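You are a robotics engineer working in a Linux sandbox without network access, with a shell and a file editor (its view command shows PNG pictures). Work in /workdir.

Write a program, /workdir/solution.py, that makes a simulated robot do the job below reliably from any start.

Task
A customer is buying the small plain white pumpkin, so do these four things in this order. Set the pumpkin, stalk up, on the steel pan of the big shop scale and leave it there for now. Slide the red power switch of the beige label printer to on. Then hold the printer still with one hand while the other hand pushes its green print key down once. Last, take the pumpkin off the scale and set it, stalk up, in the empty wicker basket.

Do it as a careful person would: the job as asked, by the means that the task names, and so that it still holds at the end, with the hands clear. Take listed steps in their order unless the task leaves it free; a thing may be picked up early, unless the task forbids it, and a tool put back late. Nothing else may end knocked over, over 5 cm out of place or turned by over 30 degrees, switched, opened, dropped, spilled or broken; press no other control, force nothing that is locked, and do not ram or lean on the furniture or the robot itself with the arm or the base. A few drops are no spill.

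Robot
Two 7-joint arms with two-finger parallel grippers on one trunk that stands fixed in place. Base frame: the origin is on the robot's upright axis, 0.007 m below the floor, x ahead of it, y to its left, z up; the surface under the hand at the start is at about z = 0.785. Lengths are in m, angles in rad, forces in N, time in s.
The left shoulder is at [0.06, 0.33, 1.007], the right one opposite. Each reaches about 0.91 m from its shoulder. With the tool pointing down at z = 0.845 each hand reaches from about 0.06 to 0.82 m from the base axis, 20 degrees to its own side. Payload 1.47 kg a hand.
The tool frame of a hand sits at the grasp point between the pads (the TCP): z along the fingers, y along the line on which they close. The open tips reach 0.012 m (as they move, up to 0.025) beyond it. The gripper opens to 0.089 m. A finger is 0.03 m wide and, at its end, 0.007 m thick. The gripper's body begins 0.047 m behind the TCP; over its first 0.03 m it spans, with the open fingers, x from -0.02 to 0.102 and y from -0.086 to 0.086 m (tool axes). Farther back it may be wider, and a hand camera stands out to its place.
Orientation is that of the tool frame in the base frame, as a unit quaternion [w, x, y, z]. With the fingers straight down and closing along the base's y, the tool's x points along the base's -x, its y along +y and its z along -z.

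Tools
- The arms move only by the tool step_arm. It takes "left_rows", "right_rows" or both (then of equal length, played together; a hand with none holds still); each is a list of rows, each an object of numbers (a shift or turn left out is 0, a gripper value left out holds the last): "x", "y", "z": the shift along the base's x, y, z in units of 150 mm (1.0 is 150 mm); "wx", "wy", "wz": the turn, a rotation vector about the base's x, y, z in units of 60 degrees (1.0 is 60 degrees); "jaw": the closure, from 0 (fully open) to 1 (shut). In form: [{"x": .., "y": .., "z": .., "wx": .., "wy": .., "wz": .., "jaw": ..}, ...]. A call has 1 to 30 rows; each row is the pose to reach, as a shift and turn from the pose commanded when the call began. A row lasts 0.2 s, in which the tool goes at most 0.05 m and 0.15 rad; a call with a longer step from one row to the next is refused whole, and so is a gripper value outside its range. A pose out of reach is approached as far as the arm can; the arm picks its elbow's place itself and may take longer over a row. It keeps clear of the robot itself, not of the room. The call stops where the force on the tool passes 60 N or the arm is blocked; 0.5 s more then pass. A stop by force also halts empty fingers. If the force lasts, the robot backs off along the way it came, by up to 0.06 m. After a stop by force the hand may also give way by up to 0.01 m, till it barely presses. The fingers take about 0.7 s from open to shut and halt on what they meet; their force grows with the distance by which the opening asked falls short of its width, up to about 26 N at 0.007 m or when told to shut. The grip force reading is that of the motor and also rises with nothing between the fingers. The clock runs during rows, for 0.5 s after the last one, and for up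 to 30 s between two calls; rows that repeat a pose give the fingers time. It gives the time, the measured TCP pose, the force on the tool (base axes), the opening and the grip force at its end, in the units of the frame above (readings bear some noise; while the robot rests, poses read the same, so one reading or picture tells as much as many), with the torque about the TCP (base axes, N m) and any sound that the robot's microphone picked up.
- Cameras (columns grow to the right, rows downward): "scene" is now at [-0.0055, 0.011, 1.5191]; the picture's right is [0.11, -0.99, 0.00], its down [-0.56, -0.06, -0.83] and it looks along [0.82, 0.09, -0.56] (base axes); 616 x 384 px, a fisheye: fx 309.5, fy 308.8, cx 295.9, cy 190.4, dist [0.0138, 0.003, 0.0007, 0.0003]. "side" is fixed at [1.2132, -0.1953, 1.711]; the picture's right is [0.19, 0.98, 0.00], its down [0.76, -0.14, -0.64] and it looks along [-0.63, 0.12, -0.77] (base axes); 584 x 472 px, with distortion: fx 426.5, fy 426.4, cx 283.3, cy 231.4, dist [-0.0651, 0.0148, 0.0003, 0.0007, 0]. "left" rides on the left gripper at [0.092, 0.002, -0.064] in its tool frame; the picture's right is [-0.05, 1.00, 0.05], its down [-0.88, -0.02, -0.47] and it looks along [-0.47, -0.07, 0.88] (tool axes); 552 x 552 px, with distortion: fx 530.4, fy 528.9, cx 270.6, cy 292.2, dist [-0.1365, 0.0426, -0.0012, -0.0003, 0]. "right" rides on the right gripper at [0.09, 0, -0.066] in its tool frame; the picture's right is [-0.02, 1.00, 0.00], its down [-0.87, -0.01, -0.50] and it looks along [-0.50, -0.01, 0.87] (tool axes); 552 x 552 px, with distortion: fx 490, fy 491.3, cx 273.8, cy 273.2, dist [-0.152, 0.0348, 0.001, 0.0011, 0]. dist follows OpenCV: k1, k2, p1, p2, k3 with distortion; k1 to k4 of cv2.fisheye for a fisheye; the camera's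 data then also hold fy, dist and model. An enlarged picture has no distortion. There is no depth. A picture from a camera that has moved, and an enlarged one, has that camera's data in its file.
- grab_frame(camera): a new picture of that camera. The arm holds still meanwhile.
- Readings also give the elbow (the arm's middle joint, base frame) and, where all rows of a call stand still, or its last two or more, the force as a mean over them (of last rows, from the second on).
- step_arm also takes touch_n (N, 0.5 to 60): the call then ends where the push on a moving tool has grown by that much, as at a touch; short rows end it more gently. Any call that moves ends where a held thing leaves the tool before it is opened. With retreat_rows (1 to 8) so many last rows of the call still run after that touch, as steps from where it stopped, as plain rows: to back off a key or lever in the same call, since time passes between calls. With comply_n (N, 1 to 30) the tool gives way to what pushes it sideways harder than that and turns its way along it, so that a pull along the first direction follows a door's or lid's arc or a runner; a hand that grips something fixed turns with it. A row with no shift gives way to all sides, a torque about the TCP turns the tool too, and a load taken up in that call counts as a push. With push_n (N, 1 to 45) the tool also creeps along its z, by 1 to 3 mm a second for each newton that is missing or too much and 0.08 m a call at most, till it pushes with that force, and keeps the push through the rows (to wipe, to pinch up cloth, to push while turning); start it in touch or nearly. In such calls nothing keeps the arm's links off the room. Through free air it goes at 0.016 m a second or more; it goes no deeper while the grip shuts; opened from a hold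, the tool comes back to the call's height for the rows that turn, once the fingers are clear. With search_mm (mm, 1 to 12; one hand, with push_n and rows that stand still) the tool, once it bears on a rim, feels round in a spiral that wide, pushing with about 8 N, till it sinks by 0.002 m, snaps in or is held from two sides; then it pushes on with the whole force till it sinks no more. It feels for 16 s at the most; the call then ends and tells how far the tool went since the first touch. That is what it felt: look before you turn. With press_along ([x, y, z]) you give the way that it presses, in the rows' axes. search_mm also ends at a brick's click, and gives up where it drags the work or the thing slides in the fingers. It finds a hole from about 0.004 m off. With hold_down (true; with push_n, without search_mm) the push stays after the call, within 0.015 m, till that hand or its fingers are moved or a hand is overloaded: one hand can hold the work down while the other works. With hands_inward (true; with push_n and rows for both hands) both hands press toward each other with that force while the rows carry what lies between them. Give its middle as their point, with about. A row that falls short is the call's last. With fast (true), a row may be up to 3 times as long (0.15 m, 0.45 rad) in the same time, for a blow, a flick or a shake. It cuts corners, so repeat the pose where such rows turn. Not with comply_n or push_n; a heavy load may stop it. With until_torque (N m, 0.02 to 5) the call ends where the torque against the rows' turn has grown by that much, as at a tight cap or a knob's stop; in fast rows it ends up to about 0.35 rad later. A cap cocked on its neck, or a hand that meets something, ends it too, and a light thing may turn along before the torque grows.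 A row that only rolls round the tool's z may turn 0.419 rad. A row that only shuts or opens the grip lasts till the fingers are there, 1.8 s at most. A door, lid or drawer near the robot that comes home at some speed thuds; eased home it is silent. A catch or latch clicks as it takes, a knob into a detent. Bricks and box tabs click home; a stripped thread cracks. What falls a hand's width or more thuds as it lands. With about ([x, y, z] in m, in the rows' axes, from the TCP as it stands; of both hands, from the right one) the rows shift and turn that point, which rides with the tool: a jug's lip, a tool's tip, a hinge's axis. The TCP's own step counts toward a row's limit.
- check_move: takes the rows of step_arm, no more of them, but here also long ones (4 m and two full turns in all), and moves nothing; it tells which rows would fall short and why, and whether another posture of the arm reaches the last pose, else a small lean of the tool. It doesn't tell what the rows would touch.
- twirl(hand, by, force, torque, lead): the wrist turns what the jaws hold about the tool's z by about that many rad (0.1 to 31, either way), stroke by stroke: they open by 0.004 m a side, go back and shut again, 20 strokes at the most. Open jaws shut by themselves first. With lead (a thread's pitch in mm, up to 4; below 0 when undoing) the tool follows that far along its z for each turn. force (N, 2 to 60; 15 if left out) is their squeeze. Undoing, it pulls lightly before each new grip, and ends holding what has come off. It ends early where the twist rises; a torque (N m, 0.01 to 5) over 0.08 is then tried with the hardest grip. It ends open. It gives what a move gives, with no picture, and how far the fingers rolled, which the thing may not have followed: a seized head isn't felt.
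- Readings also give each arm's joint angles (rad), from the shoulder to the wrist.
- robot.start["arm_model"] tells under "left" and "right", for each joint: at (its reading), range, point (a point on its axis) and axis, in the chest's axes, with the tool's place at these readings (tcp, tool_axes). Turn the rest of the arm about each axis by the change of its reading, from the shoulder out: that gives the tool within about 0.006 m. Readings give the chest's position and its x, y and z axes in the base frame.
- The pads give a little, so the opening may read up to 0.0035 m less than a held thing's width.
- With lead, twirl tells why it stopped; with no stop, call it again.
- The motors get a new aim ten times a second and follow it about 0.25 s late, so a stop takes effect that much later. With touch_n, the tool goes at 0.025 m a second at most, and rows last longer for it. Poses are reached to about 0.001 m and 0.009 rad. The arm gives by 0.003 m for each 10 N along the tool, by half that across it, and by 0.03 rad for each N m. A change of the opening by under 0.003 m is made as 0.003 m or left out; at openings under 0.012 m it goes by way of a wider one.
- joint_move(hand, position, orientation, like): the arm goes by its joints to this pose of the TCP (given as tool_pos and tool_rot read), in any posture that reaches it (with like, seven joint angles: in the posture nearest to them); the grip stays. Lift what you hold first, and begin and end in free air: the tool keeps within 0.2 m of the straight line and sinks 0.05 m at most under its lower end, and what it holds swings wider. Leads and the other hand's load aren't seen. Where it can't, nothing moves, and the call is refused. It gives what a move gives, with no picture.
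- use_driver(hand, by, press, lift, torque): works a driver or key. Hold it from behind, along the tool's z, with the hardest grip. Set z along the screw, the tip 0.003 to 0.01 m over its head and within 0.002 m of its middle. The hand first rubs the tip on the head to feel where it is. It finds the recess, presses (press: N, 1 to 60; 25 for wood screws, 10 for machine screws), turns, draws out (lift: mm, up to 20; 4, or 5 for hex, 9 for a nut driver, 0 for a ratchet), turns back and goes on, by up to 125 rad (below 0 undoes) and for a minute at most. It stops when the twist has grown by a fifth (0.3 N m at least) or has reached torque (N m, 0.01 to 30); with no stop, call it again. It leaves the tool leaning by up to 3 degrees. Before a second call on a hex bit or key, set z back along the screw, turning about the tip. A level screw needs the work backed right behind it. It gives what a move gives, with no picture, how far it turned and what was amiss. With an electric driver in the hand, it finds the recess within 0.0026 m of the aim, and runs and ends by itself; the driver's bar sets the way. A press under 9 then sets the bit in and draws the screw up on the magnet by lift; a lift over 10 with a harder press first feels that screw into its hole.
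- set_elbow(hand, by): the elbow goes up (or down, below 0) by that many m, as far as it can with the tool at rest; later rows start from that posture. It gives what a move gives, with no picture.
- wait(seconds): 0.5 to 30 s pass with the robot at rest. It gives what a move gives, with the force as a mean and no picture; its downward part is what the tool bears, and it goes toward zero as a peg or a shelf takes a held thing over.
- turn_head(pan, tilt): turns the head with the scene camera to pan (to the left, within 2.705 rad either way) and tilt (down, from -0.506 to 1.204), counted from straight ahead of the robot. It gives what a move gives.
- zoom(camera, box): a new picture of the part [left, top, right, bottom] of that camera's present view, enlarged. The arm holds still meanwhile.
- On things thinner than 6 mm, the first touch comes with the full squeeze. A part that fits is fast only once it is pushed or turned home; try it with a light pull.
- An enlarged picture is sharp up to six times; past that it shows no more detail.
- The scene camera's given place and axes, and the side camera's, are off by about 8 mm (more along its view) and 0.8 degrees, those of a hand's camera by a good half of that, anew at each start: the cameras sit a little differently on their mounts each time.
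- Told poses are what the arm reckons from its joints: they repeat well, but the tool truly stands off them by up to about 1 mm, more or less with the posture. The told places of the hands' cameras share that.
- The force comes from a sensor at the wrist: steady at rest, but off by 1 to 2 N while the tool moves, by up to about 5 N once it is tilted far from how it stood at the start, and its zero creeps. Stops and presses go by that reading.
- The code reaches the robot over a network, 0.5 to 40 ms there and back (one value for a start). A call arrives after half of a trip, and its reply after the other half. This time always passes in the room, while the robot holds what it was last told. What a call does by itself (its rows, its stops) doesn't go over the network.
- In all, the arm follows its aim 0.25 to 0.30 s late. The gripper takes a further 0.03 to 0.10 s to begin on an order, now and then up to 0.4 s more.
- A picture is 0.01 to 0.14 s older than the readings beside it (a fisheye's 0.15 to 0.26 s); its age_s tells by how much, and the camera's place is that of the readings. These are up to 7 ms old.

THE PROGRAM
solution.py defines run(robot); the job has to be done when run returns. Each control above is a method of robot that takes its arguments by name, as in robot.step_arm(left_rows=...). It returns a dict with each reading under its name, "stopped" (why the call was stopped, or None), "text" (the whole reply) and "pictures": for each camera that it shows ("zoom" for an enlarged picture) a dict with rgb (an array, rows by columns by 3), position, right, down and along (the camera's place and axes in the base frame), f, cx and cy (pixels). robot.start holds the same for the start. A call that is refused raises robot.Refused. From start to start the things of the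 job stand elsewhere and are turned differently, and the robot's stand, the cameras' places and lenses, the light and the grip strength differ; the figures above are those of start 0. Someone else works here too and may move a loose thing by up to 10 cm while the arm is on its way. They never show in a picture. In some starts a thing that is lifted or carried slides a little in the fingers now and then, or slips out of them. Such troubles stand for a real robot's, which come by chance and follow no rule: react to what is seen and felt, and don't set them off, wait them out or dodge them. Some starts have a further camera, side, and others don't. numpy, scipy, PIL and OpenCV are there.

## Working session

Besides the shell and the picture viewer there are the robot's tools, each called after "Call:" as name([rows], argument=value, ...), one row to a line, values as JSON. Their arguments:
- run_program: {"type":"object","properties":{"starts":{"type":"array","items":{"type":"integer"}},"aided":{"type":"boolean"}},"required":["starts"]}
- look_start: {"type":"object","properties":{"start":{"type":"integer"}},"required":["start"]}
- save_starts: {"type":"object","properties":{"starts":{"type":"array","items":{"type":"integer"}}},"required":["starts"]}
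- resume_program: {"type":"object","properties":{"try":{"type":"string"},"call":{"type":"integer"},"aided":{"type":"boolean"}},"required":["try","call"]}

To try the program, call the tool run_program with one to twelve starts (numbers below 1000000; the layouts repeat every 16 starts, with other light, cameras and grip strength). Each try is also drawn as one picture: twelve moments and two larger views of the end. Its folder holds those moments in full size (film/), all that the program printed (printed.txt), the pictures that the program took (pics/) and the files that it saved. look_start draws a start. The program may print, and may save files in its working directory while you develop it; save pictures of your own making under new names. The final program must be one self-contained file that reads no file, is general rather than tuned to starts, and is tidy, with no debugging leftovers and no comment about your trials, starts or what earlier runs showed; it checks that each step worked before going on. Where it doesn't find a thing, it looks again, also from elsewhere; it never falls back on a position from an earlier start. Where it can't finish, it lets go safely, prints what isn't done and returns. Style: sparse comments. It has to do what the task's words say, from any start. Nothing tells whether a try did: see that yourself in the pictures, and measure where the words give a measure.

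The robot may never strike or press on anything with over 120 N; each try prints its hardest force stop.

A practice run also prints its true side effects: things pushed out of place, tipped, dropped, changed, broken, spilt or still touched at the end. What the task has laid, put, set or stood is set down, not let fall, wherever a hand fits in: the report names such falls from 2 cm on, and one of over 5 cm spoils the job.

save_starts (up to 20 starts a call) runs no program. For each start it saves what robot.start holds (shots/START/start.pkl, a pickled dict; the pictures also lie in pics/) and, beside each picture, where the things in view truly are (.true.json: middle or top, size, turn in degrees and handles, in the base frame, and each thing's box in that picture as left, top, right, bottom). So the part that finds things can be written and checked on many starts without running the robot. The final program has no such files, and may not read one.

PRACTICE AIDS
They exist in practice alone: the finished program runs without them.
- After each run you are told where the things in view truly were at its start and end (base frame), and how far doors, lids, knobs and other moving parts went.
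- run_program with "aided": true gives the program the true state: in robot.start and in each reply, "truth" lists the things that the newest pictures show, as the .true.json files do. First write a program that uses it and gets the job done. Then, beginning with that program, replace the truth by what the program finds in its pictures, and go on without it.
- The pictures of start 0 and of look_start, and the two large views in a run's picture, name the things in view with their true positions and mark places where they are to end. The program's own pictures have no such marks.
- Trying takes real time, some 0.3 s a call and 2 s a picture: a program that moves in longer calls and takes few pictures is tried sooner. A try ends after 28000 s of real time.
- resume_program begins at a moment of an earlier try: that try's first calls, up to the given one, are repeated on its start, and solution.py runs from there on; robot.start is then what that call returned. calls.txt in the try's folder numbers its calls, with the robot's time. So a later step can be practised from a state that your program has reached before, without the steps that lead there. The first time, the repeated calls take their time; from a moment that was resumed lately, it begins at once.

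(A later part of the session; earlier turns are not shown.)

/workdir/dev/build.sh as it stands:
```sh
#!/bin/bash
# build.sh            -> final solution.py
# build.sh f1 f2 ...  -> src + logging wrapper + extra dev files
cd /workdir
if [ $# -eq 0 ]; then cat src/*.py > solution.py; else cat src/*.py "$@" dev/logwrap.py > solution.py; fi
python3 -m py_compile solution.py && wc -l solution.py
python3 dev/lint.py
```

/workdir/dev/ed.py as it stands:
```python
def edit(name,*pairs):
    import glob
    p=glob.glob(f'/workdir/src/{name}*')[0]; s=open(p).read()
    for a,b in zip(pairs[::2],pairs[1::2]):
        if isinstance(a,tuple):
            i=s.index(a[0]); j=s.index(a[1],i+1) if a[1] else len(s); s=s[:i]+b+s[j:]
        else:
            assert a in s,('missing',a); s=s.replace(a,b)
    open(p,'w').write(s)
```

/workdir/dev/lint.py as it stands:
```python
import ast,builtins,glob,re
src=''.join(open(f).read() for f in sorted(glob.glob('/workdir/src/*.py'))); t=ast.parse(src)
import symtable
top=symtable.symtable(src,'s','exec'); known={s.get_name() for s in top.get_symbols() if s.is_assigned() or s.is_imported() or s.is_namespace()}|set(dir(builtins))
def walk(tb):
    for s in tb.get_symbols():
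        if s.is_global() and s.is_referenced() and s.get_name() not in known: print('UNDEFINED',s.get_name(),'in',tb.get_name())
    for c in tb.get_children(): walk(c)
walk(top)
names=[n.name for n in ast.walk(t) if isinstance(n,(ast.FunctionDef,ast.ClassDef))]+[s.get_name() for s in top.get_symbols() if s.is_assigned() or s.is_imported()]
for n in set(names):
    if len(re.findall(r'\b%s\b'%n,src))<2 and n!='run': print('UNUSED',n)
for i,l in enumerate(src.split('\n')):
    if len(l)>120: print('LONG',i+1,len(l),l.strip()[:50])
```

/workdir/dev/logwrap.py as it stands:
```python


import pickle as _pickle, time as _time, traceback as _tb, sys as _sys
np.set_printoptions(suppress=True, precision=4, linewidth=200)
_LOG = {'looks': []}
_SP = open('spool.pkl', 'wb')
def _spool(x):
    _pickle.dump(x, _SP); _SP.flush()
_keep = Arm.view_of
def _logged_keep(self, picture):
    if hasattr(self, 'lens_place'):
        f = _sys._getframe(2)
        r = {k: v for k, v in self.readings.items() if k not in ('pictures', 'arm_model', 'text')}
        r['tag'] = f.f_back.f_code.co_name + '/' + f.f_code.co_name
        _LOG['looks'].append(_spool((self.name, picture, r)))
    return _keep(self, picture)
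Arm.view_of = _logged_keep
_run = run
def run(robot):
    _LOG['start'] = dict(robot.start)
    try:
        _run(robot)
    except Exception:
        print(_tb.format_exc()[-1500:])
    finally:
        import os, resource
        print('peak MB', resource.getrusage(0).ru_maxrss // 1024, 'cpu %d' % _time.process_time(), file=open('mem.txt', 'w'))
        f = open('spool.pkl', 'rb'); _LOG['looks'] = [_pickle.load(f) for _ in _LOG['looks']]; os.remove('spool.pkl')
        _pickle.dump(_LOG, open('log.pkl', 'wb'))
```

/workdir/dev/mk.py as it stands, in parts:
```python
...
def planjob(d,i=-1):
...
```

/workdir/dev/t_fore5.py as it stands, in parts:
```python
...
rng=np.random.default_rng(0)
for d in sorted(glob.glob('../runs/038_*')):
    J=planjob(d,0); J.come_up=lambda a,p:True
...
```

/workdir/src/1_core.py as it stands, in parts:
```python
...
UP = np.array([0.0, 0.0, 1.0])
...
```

```bash
cd /workdir/dev && cat ../src/2_survey.py | sed -n 60,150p; cat > t_bare.py <<'E'
from mk import *
import glob
ims=[]
for d in sorted(glob.glob('../runs/038_*')):
    J=planjob(d,0); R=J.room
    h=R.top[...,2]-R.counter
    im=cv2.applyColorMap(np.uint8(np.clip(h/.1+.1,0,1)*255),cv2.COLORMAP_TURBO); im[abs(h)<.006]=90
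    for b in R.bare:
        i,j=((b-R.corner)[:2]/(R.voxel/2)).round().astype(int); cv2.circle(im,(int(j),int(i)),2,(255,255,255),-1)
    im=im[::-1,::-1].copy(); cv2.putText(im,'%s %d'%(d[17:],len(R.bare)),(5,230),0,.5,(255,255,255))
    ims.append(im)
cv2.imwrite('m.png',np.vstack([np.hstack(ims[i:i+3]) for i in range(0,12,3)]))
E
python3 t_bare.py
```

```text
        for i, level in enumerate(self.levels):
            total, squares, count = np.zeros((3, *self.fine), np.float32)
            for flat in self.flats(level):
                total += flat
                squares += flat * flat
                count += flat != 0
            count = np.maximum(count, 1)
            likeness = self.pooled((total * total - squares) / np.maximum(count * (count - 1), 1))
            self.agreement[i] = likeness / (self.pooled(squares / count) + .1) * self.pooled(1 - 1 / count)

    def flats(self, level):
        corner = self.corner + [-self.CELL / 4, -self.CELL / 4, level]
        return (view.flatten(view.detail, corner, self.CELL / 2, self.fine) for view in self.views)

    def pooled(self, image):
        return cv2.GaussianBlur(cv2.resize(image, self.shape[::-1], interpolation=cv2.INTER_AREA), (0, 0), 1.2)

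    def agreement_at(self, points):
        cells = (points - self.corner) / self.CELL
        return ndimage.map_coordinates(self.agreement, np.roll(cells, 1, axis=1).T, order=1)

    def surface(self, height):
        return self.corner + np.dstack([*np.indices(self.shape) * self.CELL, height])

    def bare_counter(self):
        """Where several views show the same at the counter's level, whatever hides it from the others."""
        flats = [(flat, np.sqrt(self.pooled(flat * flat) + .05)) for flat in self.flats(0)]
        votes = sum(self.pooled(a * b) > .6 * m * n for (a, m), (b, n) in itertools.combinations(flats, 2))
        return ndimage.minimum_filter(votes > np.maximum(2, .7 * sum(norm > .25 for _, norm in flats)), 5)

    def skyline(self):
        """The top of all that stands on the counter. Plain things reach up to the lowest clear line of sight."""
        rows = self.agreement.transpose(1, 2, 0)
        height = np.float32([self.levels[np.argmax(row - .8 * self.levels, 1)] for row in rows])
        sure = (self.agreement.max(0) > .36) & (abs(height - cv2.medianBlur(height, 5)) < .01)
        bare = self.bare_counter()
        sure, height = ndimage.binary_opening(sure | bare, np.ones((3, 3))), height * ~bare
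        surface, bound = self.surface(height), np.where(sure, height, TALLEST)
        details = [view.sample(view.detail, cv2.resize(surface, self.fine[::-1])) for view in self.views]
        total = sum(details)
        for view, own in zip(self.views, details):
            rest = total - own
            likeness = self.pooled(own * rest) / np.sqrt(self.pooled(own * own) * self.pooled(rest * rest) + .01)
            seen = surface[ndimage.binary_erosion(sure & (likeness > .5))] - self.corner
            rays = view.place - self.corner - seen
            for level in self.levels[::2]:
                passed = (seen + rays * (level - seen[:, 2:]) / rays[:, 2:])[seen[:, 2] < level, :2]
                cells = tuple(np.clip(np.int32(passed / self.CELL + .5), 0, np.subtract(self.shape, 1)).T)
                bound[cells] = np.minimum(bound[cells], level)
        stretches = np.argwhere(ndimage.grey_opening(sure & (height < .01), 17))
        counter = cv2.fillConvexPoly(np.zeros(self.shape), cv2.convexHull(np.int32(stretches[:, ::-1])), 1)
        bound = np.where(np.maximum.accumulate(counter), ndimage.median_filter(bound, 3), -TALLEST)
        return self.surface(np.where(sure, bound, ndimage.grey_opening(bound, 5)))


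# Camera place, spot looked at and the hand's azimuth for the left arm; the right one mirrors them.
STATIONS = [((.50, .53, 1.48), (.58, .57), .9), ((.34, .55, 1.51), (.32, .58), .8), ((.37, .42, 1.51), (.31, .43), .1),
            ((.56, .34, 1.47), (.68, .33), .2), ((.40, .27, 1.51), (.34, .27), -.3),
            ((.52, .14, 1.47), (.70, .08), -.5), ((.37, .08, 1.49), (.34, .05), -1.2)]


def survey(arms):
    """Look over the whole counter with both hands' cameras."""
    rounds = [[arm.viewing(np.multiply(eye, (1, arm.side, 1)), (x, y * arm.side, .78), azimuth * arm.side)
               for eye, (x, y), azimuth in STATIONS] for arm in arms]
    views, matched = [], lru_cache(None)(matches)
    for arm, poses in zip(arms, rounds):
        arm.jaw(0)
        arm.go((at_height(arm.pose[0], max(arm.pose[0][2], 1.18)), arm.pose[1]))
        arm.swing(poses[0])
    for arm, poses in zip(arms, rounds):
        for pose in poses:
            arm.go(pose)
            views.append(arm.look())
        arm.swing(poses[1])
    counter = calibrate(arms, views, matched)
    for arm, poses in zip(arms, rounds):
        for way in (-1, 1):
            arm.swing((np.array([.42, arm.side * (.28 + .13 * way), counter + TALLEST + .06]),
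                       pointing(1.8 * way * arm.side, 0)))
            views.append(arm.look())
        arm.swing(arm.rest(counter))
    return Relief(views, calibrate(arms, views, matched), (.1, -.84), (1.06, .84))
```

View /workdir/dev/m.png

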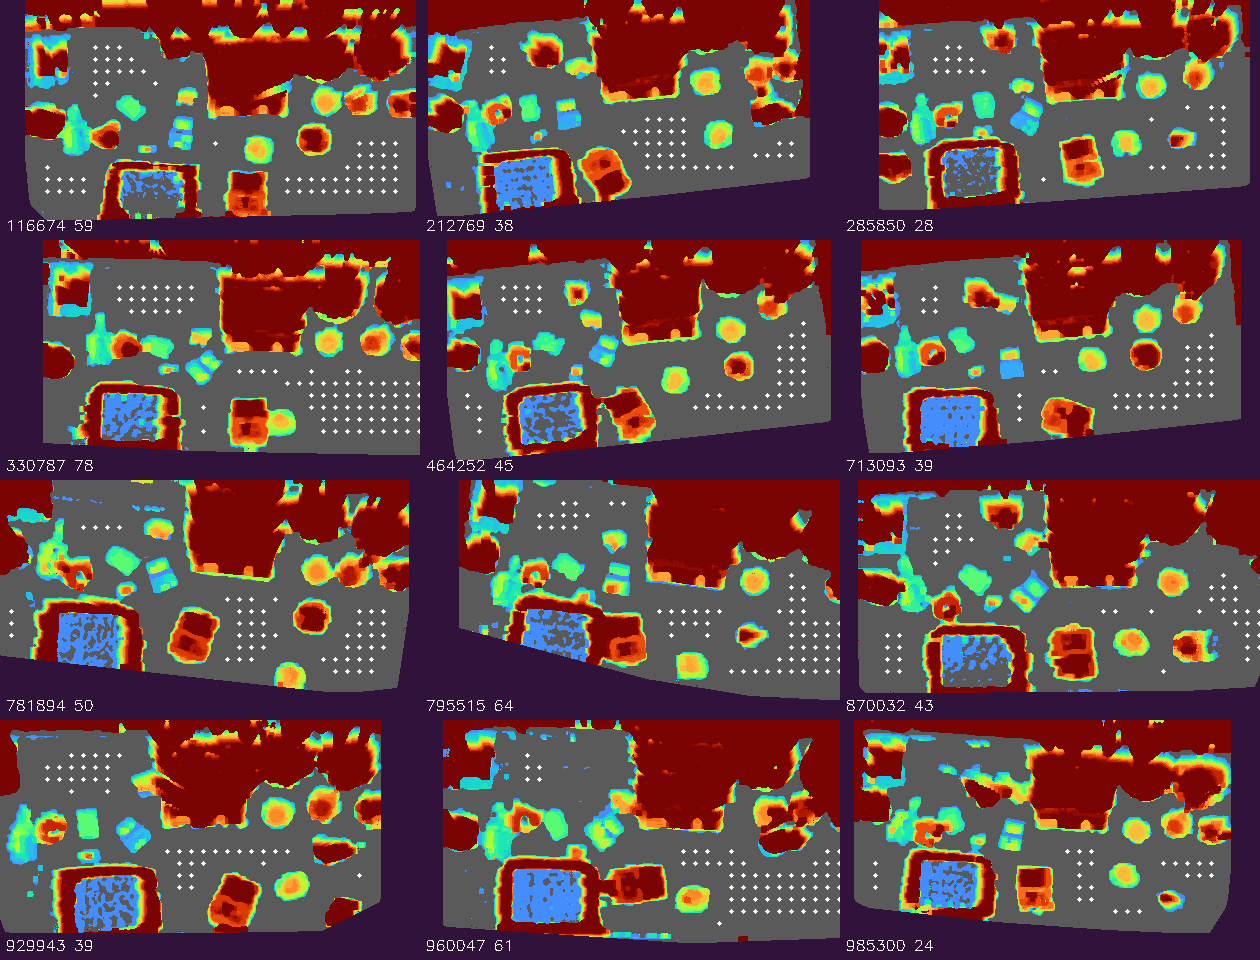

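```bash
cd /workdir/dev && python3 - <<'E'
from ed import edit
edit('4','''        flat = ndimage.distance_transform_edt(abs(self.top[..., 2] - self.counter) < .006) * relief.CELL > .075
''','''        vacated = np.linalg.norm((self.top - things["pumpkin"].foot)[..., :2], axis=2) < .06
        flat = ndimage.distance_transform_edt(vacated | (abs(self.top[..., 2] - self.counter) < .006), relief.CELL) > .075
''')
E
cd .. && dev/build.sh dev/trace.py; awk 'length>120' src/*.py; python3 -c "
import random; random.seed(41); 
print([random.randrange(62500)*16+l for l in (0,1,2,3,4,5,6,7,8,9,10,11)])"
```

```text
1659 solution.py
LONG 859 122 flat = ndimage.distance_transform_edt(vacated | (a
        flat = ndimage.distance_transform_edt(vacated | (abs(self.top[..., 2] - self.counter) < .006), relief.CELL) > .075
[399520, 348353, 241922, 174099, 945812, 958213, 404358, 606007, 939960, 723657, 297226, 579931]
```

```bash
cd /workdir && sed -n 1,60p src/2_survey.py; cat src/3_things.py
```

```text
TALLEST = .3


def matches(a, b):
    """Pixels of the same spots in two views."""
    (pa, da), (pb, db) = a.features, b.features
    if min(len(pa), len(pb)) < 10:
        return np.zeros((0, 2)), np.zeros((0, 2))
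    pairs = [m for m, n in cv2.BFMatcher().knnMatch(da, db, k=2) if m.distance < .72 * n.distance]
    pa, pb = pa[[m.queryIdx for m in pairs]], pb[[m.trainIdx for m in pairs]]
    if len(pairs) < 12:
        return pa[:0], pb[:0]
    _, agree = cv2.findHomography(pa, pb, cv2.RANSAC, 1.5)
    keep = np.flatnonzero(agree) if agree is not None and agree.sum() >= 10 else []
    keep = keep[::len(keep) // 50 + 1]
    return pa[keep], pb[keep]


def calibrate(arms, views, matched):
    """Correct the cameras' mounts till all views agree on the counter's grain; returns the counter's height."""
    levels = np.arange(.55, 1.0, .004)
    pairs, heights = [], []
    for a, b in itertools.combinations(views, 2):
        pa, pb = matched(a, b)
        if len(pa) and np.linalg.norm(a.place - b.place) > .05:
            z = levels[:, None, None]
            misfit = np.median(np.linalg.norm(a.on_plane(pa, z) - b.on_plane(pb, z), axis=2), axis=1)
            pairs.append((a, b, pa, pb, misfit))
            heights += [np.argmin(misfit)] * len(pa)
    if len(pairs) < 6:
        raise Trouble("the counter can't be made out")
    level = int(np.median(heights))
    pairs = [pair for pair in pairs if pair[4][level] < .03]
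    spread = np.tile(np.repeat([.003, .006], 3), len(arms))

    def residuals(x):
        for arm, mount in zip(arms, x[1:].reshape(-1, 6)):
            arm.mount[:] = mount
        return np.concatenate([(a.on_plane(pa, x[0]) - b.on_plane(pb, x[0]))[:, :2].ravel()
                               * 700 / np.hypot(a.place[2] - x[0], b.place[2] - x[0])
                               for a, b, pa, pb, _ in pairs] + [np.tile(x[1:] / spread / 6, 36)])

    x = np.r_[levels[level], np.concatenate([arm.mount for arm in arms])]
    for tolerance in (4, .7):
        x = least_squares(residuals, x, loss="cauchy", f_scale=tolerance, x_scale=.001, ftol=1e-4).x
    residuals(x)
    return float(x[0])


class Relief:
    """Heights over a part of the counter, from the level at which the views agree."""
    CELL = .004

    def __init__(self, views, counter, low, high):
        self.views, self.corner = views, at_height(low, counter)
        self.shape = tuple(np.int32(np.subtract(high, low) / self.CELL))
        self.fine = tuple(2 * n for n in self.shape)
        self.levels = np.arange(0, TALLEST, self.CELL)
        self.agreement = np.zeros((len(self.levels), *self.shape), np.float32)
        for i, level in enumerate(self.levels):
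# ---------------------------------------------------------------- finding things

@dataclass(eq=False)
class Thing:
    """The point under a thing's middle, its turn, its size against its model, and how well the model fits."""
    foot: np.ndarray
    yaw: float = 0.0
    size: float = 1.0
    fit: float = 0.0

    def at(self, points):
        return self.foot + self.size * np.asarray(points) @ yawed(self.yaw).T

    def local(self, points):
        return (np.asarray(points) - self.foot) @ yawed(self.yaw) / self.size

    def fitted(self, score, step):
        def varied(x):
            return Thing(at_height(x, self.foot[2]), *x[2:])

        x, fit = maximise(lambda x: score(varied(x)), [*self.foot[:2], self.yaw, self.size], step * np.r_[1, 1, 12, 6])
        return replace(varied(x), fit=fit)


def maximise(score, start, steps):
    options = dict(initial_simplex=np.eye(len(steps) + 1)[:, 1:], xatol=1 / 30, fatol=1)
    best = minimize(lambda x: -score(start + x * steps), 0 * steps, method="Nelder-Mead", options=options)
    return start + best.x * steps, -best.fun


def best_of(things, least):
    return max((thing for thing in things if thing.fit > least), key=lambda thing: thing.fit, default=None)


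def grid(xs, ys, zs):
    return np.array(list(itertools.product(*map(np.atleast_1d, (xs, ys, zs)))), float)


def ring(radius, z, count):
    angles = np.arange(count) * 2 * np.pi / count
    return np.column_stack([radius * np.cos(angles), radius * np.sin(angles), np.full(count, z)])


def frame(low, high, z, count):
    """Points along the sides of a level rectangle, and their outward normals."""
    xs, ys = np.linspace(low, high, count + 2)[1:-1].T
    points = np.vstack([grid(low[0], ys, z), grid(high[0], ys, z), grid(xs, low[1], z), grid(xs, high[1], z)])
    return points, np.repeat([[-1, 0, 0], [1, 0, 0], [0, -1, 0], [0, 1, 0]], count, axis=0)


def steps_across(view, thing, edges, gap):
    """How the tones just inside a thing's edges differ from those just outside."""
    points, normals = edges
    inside, outside = view.sample(view.tones, thing.at([points - gap * normals, points + gap * normals]))
    return (inside - outside) * (inside * outside != 0)


def spots(view, mix, radius, z, count):
    """The places at height z where a patch of that radius stands out most in a mix of the tones."""
    sigma = .7 * radius * view.lens[0, 0] / max(view.place[2] - z, .05)
    image = view.tones @ np.float32(mix)
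    peak = (cv2.GaussianBlur(image, (0, 0), sigma) - cv2.GaussianBlur(image, (0, 0), 2 * sigma)) * view.valid
    rows, columns = np.nonzero((peak == ndimage.maximum_filter(peak, int(4 * sigma) | 1)) & (peak > 0))
    order = np.argsort(-peak[rows, columns])[:count]
    return view.on_plane(np.column_stack([columns, rows])[order], z)


# Models at size 1. The scale's x points away from its front, the basket's along its short side.
PAN_HALF, PAN_TOP = np.array([.11, .148]), .1055
SCALE_MARKS = np.vstack([
    grid(np.linspace(-.1, .09, 12), (-.153, .153), .102), grid(-.12, np.linspace(-.14, .14, 15), .094),
    grid((-.162, -.156), (-.063, -.057), .066), grid(-.16, np.linspace(.065, .095, 4), .063)])
BASKET_HALF, BASKET_RIM, BASKET_FLOOR = np.array([.12, .164]), .118, .009
BASKET_MARKS = np.vstack([frame(-BASKET_HALF, BASKET_HALF, BASKET_RIM, 10)[0],
                          frame((-.08, -.12), (.08, .12), BASKET_FLOOR, 4)[0]])

# The printer's x points to its front; the switch slides along y, toward the key.
PRINTER_TOP, KEY_STROKE, SWITCH_STROKE = .075, .004, .016
KEY, SWITCH = np.array([.044, .03, .0875]), np.array([.044, -.0445, .0928])
SWITCH_SIDE, FAR_WALL = np.array([.044, -.0495, .08]), np.array([.044, .063, .061])
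PANEL_EDGES = frame((-.0095, -.06), (.07, .06), PRINTER_TOP, 12)
KEY_EDGES = frame(KEY[:2] - (.013, .016), KEY[:2] + (.013, .016), KEY[2] - .001, 5)


# The pumpkin as balls (in mm) about its centre, narrowest along x; the brown eyes are its stalk and its navel.
PUMPKIN = .001 * np.array([
    (-13.7, -5.6, -4.2, 27.5), (-20.6, -9.8, -1.0, 22.7), (-25.4, -13.5, 4.8, 18.4), (-25.8, -14.5, 10.3, 17.5),
    (-24.1, -14.8, 14.9, 15.8), (-10.3, -23.1, 7.2, 22.4), (-5.3, -14.7, -9.8, 23.4), (-7.7, -28.7, 5.2, 19.7),
    (-4.1, -19.0, -1.2, 26.9), (7.9, -19.8, -10.7, 22.0), (13.7, -30.0, 3.1, 22.1), (11.9, -25.2, -5.3, 22.8),
    (21.8, -16.5, -4.0, 22.4), (30.7, -23.0, -0.5, 13.2), (25.2, -18.9, 3.0, 18.7), (16.8, -11.4, -10.1, 21.5),
    (20.3, 4.6, 0.3, 25.0), (20.3, 6.1, -5.6, 23.0), (15.9, 5.1, -13.1, 20.1), (11.6, 15.9, -12.3, 20.5),
    (17.3, 23.9, 8.8, 16.0), (19.9, 27.6, 3.1, 14.8), (11.5, 19.2, -4.9, 24.7), (15.8, 27.7, -5.5, 17.1),
    (5.1, 32.4, 12.2, 15.2), (4.1, 27.9, -0.9, 20.5), (3.3, 33.7, -11.1, 14.6), (-0.2, 29.1, -16.2, 15.1),
    (-0.7, 32.2, 12.0, 17.2), (-1.9, 37.4, 15.2, 12.0), (-16.3, 28.2, 11.1, 16.4), (-13.9, 22.2, 7.5, 22.3),
    (-11.5, 14.9, -11.7, 22.2), (-13.5, 17.0, 0.9, 24.4), (-24.2, 6.3, -9.2, 17.2), (-21.7, 5.1, -15.0, 15.9),
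    (-24.1, 5.2, -0.5, 19.7), (-20.0, 3.2, 3.1, 23.4), (-29.9, 1.7, 9.6, 12.8), (-19.4, 0.7, 9.7, 21.0)])
STALK, NAVEL = np.array([.0043, .0019, .0262]), np.array([-.0024, .0017, -.0309])
BROWN, SPOKES = np.array([-.5, .7, 1]), ring(1, 0, 72)


@dataclass(eq=False)
class Pumpkin(Thing):
    """The pumpkin, lying any way up."""
    axes: np.ndarray = field(default_factory=partial(np.eye, 3))

    @property
    def tilt(self):
        return np.arccos(np.clip(self.axes[2, 2], -1, 1))

    @property
    def upright(self):
        return self.tilt < .25

    @cached_property
    def centre(self):
        return self.at(((PUMPKIN[:, 3] - PUMPKIN[:, :3] @ self.axes[2]).max() - .0014) * UP)

    def farther(self, view, factor):
        """The pumpkin that looks the same in a view, but is so many times as far off."""
        return replace(self, foot=view.place + (self.foot - view.place) * factor, size=self.size * factor)


def find_in_relief(relief, marks, yaws, sizes, least):
    """The placing of a model at which the relief best bears out its marks."""
    coarse = ndimage.maximum_filter1d([cv2.dilate(level, None)[::2, ::2].copy() for level in relief.agreement], 3, 0)
    rows, columns = coarse.shape[1:]
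    coarse, guesses = np.pad(coarse, [(0, 0), (32, 32), (32, 32)]), []
    for yaw, size in itertools.product(yaws, sizes):
        offsets = Thing(np.zeros(3), yaw, size).at(marks) / relief.CELL / [2, 2, 1]
        total = sum(coarse[k, i:i + rows, j:j + columns] for i, j, k in np.int32(offsets + [32.5, 32.5, .5]))
        cell = at_height(np.unravel_index(np.argmax(total), total.shape), 0)
        guesses.append(Thing(relief.corner + 2 * relief.CELL * cell, yaw, size, total.max()))
    guesses.sort(key=lambda thing: -thing.fit)
    return best_of((guess.fitted(lambda thing: relief.agreement_at(thing.at(marks)).mean(), .004)
                    for guess in guesses[:4]), least)


def find_scale(relief):
    return find_in_relief(relief, SCALE_MARKS, np.arange(-.6, .61, .06), np.arange(.88, 1.13, .03), .25)


def find_basket(relief, size):
    return find_in_relief(relief, BASKET_MARKS, np.arange(-1.56, 1.57, .06), size * np.array([.97, 1, 1.03]), .25)


def printer_edges(view, gap, thing):
    """How clearly the panel and the key stand out at each point of their edges."""
    return (steps_across(view, thing, PANEL_EDGES, gap) @ [1, 0, -1],
            steps_across(view, thing, KEY_EDGES, gap) @ [-.5, -1, 0])


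def printer_score(view, gap, thing):
    return sum(np.tanh(steps / .5).sum() / max(np.count_nonzero(steps), .6 * len(steps))
               for steps in printer_edges(view, gap, thing))


def printer_moved(view, printer):
    now = printer.fitted(partial(printer_score, view, .003), .001)
    steps = np.concatenate(printer_edges(view, .002, now))
    return (steps > .08).sum() < .45 * np.count_nonzero(steps) or apart(now.at(KEY), printer.at(KEY)) > .008


def find_printer(views, counter, size, last=None):
    """The printer, known by a green key on a pale panel."""
    guesses = [(np.inf, views[0], last)] if last else []
    for view in views:
        for key in spots(view, (0, -1, 0), .014 * size, counter + KEY[2] * size, 3):
            for yaw in np.arange(0, 2 * np.pi, .12):
                thing = Thing(key - size * yawed(yaw) @ KEY, yaw, size)
                guesses.append((printer_score(view, .005, thing), view, thing))
    found = []
    for _, view, thing in sorted(guesses, key=lambda guess: -guess[0])[:3]:
        for gap in (.003, .0012):
            thing = thing.fitted(partial(printer_score, view, gap), gap / 2)
        found.append(thing)
    return best_of(found, .6)


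def switch_travel(view, printer):
    """How far the switch stands toward on, as a share of its stroke; None if it isn't seen."""
    along = np.arange(-.01, .03, .0005)
    tones = view.sample(view.tones, printer.at(SWITCH + grid(np.linspace(-.005, .005, 5), along, -.002)))
    red = np.ma.masked_equal(tones[:, 1], 0).reshape(5, -1).mean(0)
    red = (red - red.min()).filled(0)
    knob = along[red > max(red.max() / 2, .15)]
    return (knob[0] + knob[-1]) / 2 / SWITCH_STROKE if len(knob) and .007 < np.ptp(knob) < .018 else None


def find_eyes(view, support, size):
    """Places that look like a brown eye amid a disc of plain white skin, and how much so."""
    eyes = spots(view, BROWN, .005 * size, support + .059 * size, 250)
    skin = np.vstack([ring(.013, 0, 12), ring(.023, 0, 18), ring(.033, -.005, 24)])
    around, beyond = (np.ma.masked_equal(view.sample(view.tones, eyes[:, None] + size * points), 0)
                      for points in (skin, ring(.062, -.025, 24)))
    tone = np.ma.median(around, axis=1)
    brown = (view.sample(view.tones, eyes) - tone).dot(BROWN)
    mottle = around.std(axis=1).dot([.3, 1, 1])
    bounded = .4 + np.tanh(np.ma.median(abs(beyond - tone[:, None]).sum(2), axis=1) / .6)
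    lighter, _, yellower = (tone - np.median(view.tones[::4, ::4], axis=(0, 1))).T
    white = np.exp(3 * np.minimum(lighter - .25, 0) - 2 * np.maximum(yellower, -.3))
    return eyes, (white * bounded * brown / (mottle + .02)).filled(0) * (around[..., 0].count(axis=1) > 30)


def pumpkin_moved(view, pumpkin):
    """Whether the stalk ought to show in a view, and doesn't."""
    shifts, stalk = np.linspace(-.005, .005, 11), pumpkin.centre + pumpkin.size * pumpkin.axes @ STALK
    probes = grid(shifts, shifts, 0)[:, None] + np.vstack([ring(.002, 0, 6), ring(.01, 0, 12)])
    brown = view.sample(view.tones, stalk + probes @ pumpkin.axes.T) @ [-.1, 1, 1]
    contrast = brown[:, :6].mean(1) - np.percentile(brown[:, 6:], 80, axis=1)
    return unit(view.place - stalk) @ pumpkin.axes[:, 2] > .52 and contrast.max() < .22


def amid_wicker(view, pumpkin):
    """Whether a strong weave shows all round the pumpkin."""
    patches = ring(.08, 0, 12)[:, None] + grid(*[np.linspace(-.008, .008, 9)] * 2, 0)
    light = view.sample(view.tones, pumpkin.at(patches))[..., 0]
    return np.percentile(light.std(1), 25) > .1


def outline(axes, eye, distance):
    """How far the pumpkin reaches from an eye along each spoke, seen from that distance up the z axis."""
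    centres = (PUMPKIN[:, :3] - eye) @ axes.T
    along = centres @ SPOKES.T
    inside = PUMPKIN[:, 3:] ** 2 + along ** 2 - (centres[:, :2] ** 2).sum(1, keepdims=True)
    return ((along + np.sqrt(abs(inside))) * (inside > 0) / (1 - centres[:, 2:] / distance)).max(0)


TIPPINGS = np.array([turn(v) for v in grid(*[np.arange(-10, 11) * .12] * 2, 0) if v @ v < 1.5])
ASPECTS = [(eye, tippings, np.array([outline(axes, eye, .25) for axes in tippings]))
           for eye, tippings in ((STALK, TIPPINGS), (NAVEL, TIPPINGS * [1, -1, -1]))]


def fit_outline(view, spot, size):
    """The pumpkin with an eye at spot that best explains the edges; it fits if its outline shows round plain skin."""
    sight, step, spokes = view.place - spot, .00025, np.arange(len(SPOKES))
    facing, distance = turn_onto(UP, sight), np.linalg.norm(sight)
    tones = view.sample(view.tones, spot + SPOKES[:, None] * step * np.arange(440)[:, None] @ facing.T)

    def contrast(gap):
        inner, outer = np.roll(tones, gap, 1), np.roll(tones, -gap, 1)
        return np.linalg.norm((inner - outer) * (inner * outer != 0) * [4, 6, 6], axis=2)

    def along_outline(edges, eye, x):
        axes = turn(x[:3])
        reach = x[3] * outline(axes, eye, distance / x[3])
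        values = ndimage.map_coordinates(edges, [spokes, reach / step], order=1)
        return np.average(values, weights=reach) * (abs(axes[2, 2]) > .3)

    def refined(edges, eye, x, spread):
        x, score = maximise(partial(along_outline, edges, eye), x, spread * np.array([1, 1, 1, .5]))
        return score, eye, x

    coarse, fine, guesses = np.tanh(contrast(8)), contrast(3), []
    for eye, tippings, outlines in ASPECTS:
        sizes = size * np.array([.96, 1, 1.04])
        reaches = np.int32(sizes[:, None, None] * outlines / step + .5)
        scores = np.array([np.roll(coarse, -spin, 0)[spokes, reaches].mean(2) for spin in spokes])
        best = scores.max((1, 2))
        for spin in np.argsort(-best * (best == ndimage.maximum_filter1d(best, 5, mode="wrap")))[:4]:
            i, j = np.unravel_index(np.argmax(scores[spin]), scores.shape[1:])
            turned = turn_between(np.eye(3), yawed(heading(SPOKES[spin])) @ tippings[j])
            guesses.append(refined(coarse, eye, np.r_[turned, sizes[i]], .04))
    _, eye, x = refined(np.tanh(fine), *max(guesses, key=lambda guess: guess[0])[1:], .02)
    shows = np.float32(fine > np.roll(fine, 11, 1) + np.roll(fine, -11, 1))
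    marked = np.mean([along_outline(np.float32(fine > 1.2), eye, x * [1, 1, 1, k]) for k in np.arange(.3, .9, .05)])
    found = Pumpkin(0 * UP, size=x[3], fit=along_outline(shows, eye, x) - 2 * marked, axes=facing @ turn(x[:3]))
    centre = spot - found.size * found.axes @ eye
    if found.tilt < .06:
        found = replace(found, axes=yawed(heading(found.axes[:, 0])))
    return replace(found, foot=centre - found.centre)


def find_pumpkins(views, support, size):
    """What may be the pumpkin on a surface at height support."""
    seen = [(view, *eye) for view in views for eye in zip(*find_eyes(view, support, size)) if eye[1] > 1]
    if not seen:
        return []
    views, eyes, likeness = map(np.array, zip(*seen))
    distances = np.linalg.norm(eyes[:, None] - eyes, axis=2)
    votes, found = (distances < .006) @ likeness, []
    while votes.any() and len(found) < 8 and not best_of(found, .8):
        same = distances[np.argmax(votes)] < .006
        votes[same] = 0
        view, eye = min(zip(views[same], eyes[same]), key=lambda pair: apart(pair[0].place, pair[1]))
        pumpkin = fit_outline(view, eye, size)
        found.append(pumpkin.farther(view, view.share_to(pumpkin.foot, support)))
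    return [thing for thing in found if abs(thing.size / size - 1) < .06]
```

```bash
cd /workdir/dev && python3 - <<'E'
from ed import edit
edit('4','''        flat = ndimage.distance_transform_edt(vacated | (abs(self.top[..., 2] - self.counter) < .006), relief.CELL) > .075
        self.bare = (self.top * [1, 1, 0] + self.counter * UP)[::12, ::12][flat[::12, ::12]]
''','''        space = ndimage.distance_transform_edt(vacated | (abs(self.top[..., 2] - self.counter) < .006), relief.CELL)
        self.bare = (self.top * [1, 1, 0] + self.counter * UP)[::12, ::12][space[::12, ::12] > .075]
''')
E
cd .. && dev/build.sh dev/trace.py
```

```text
1659 solution.py
```

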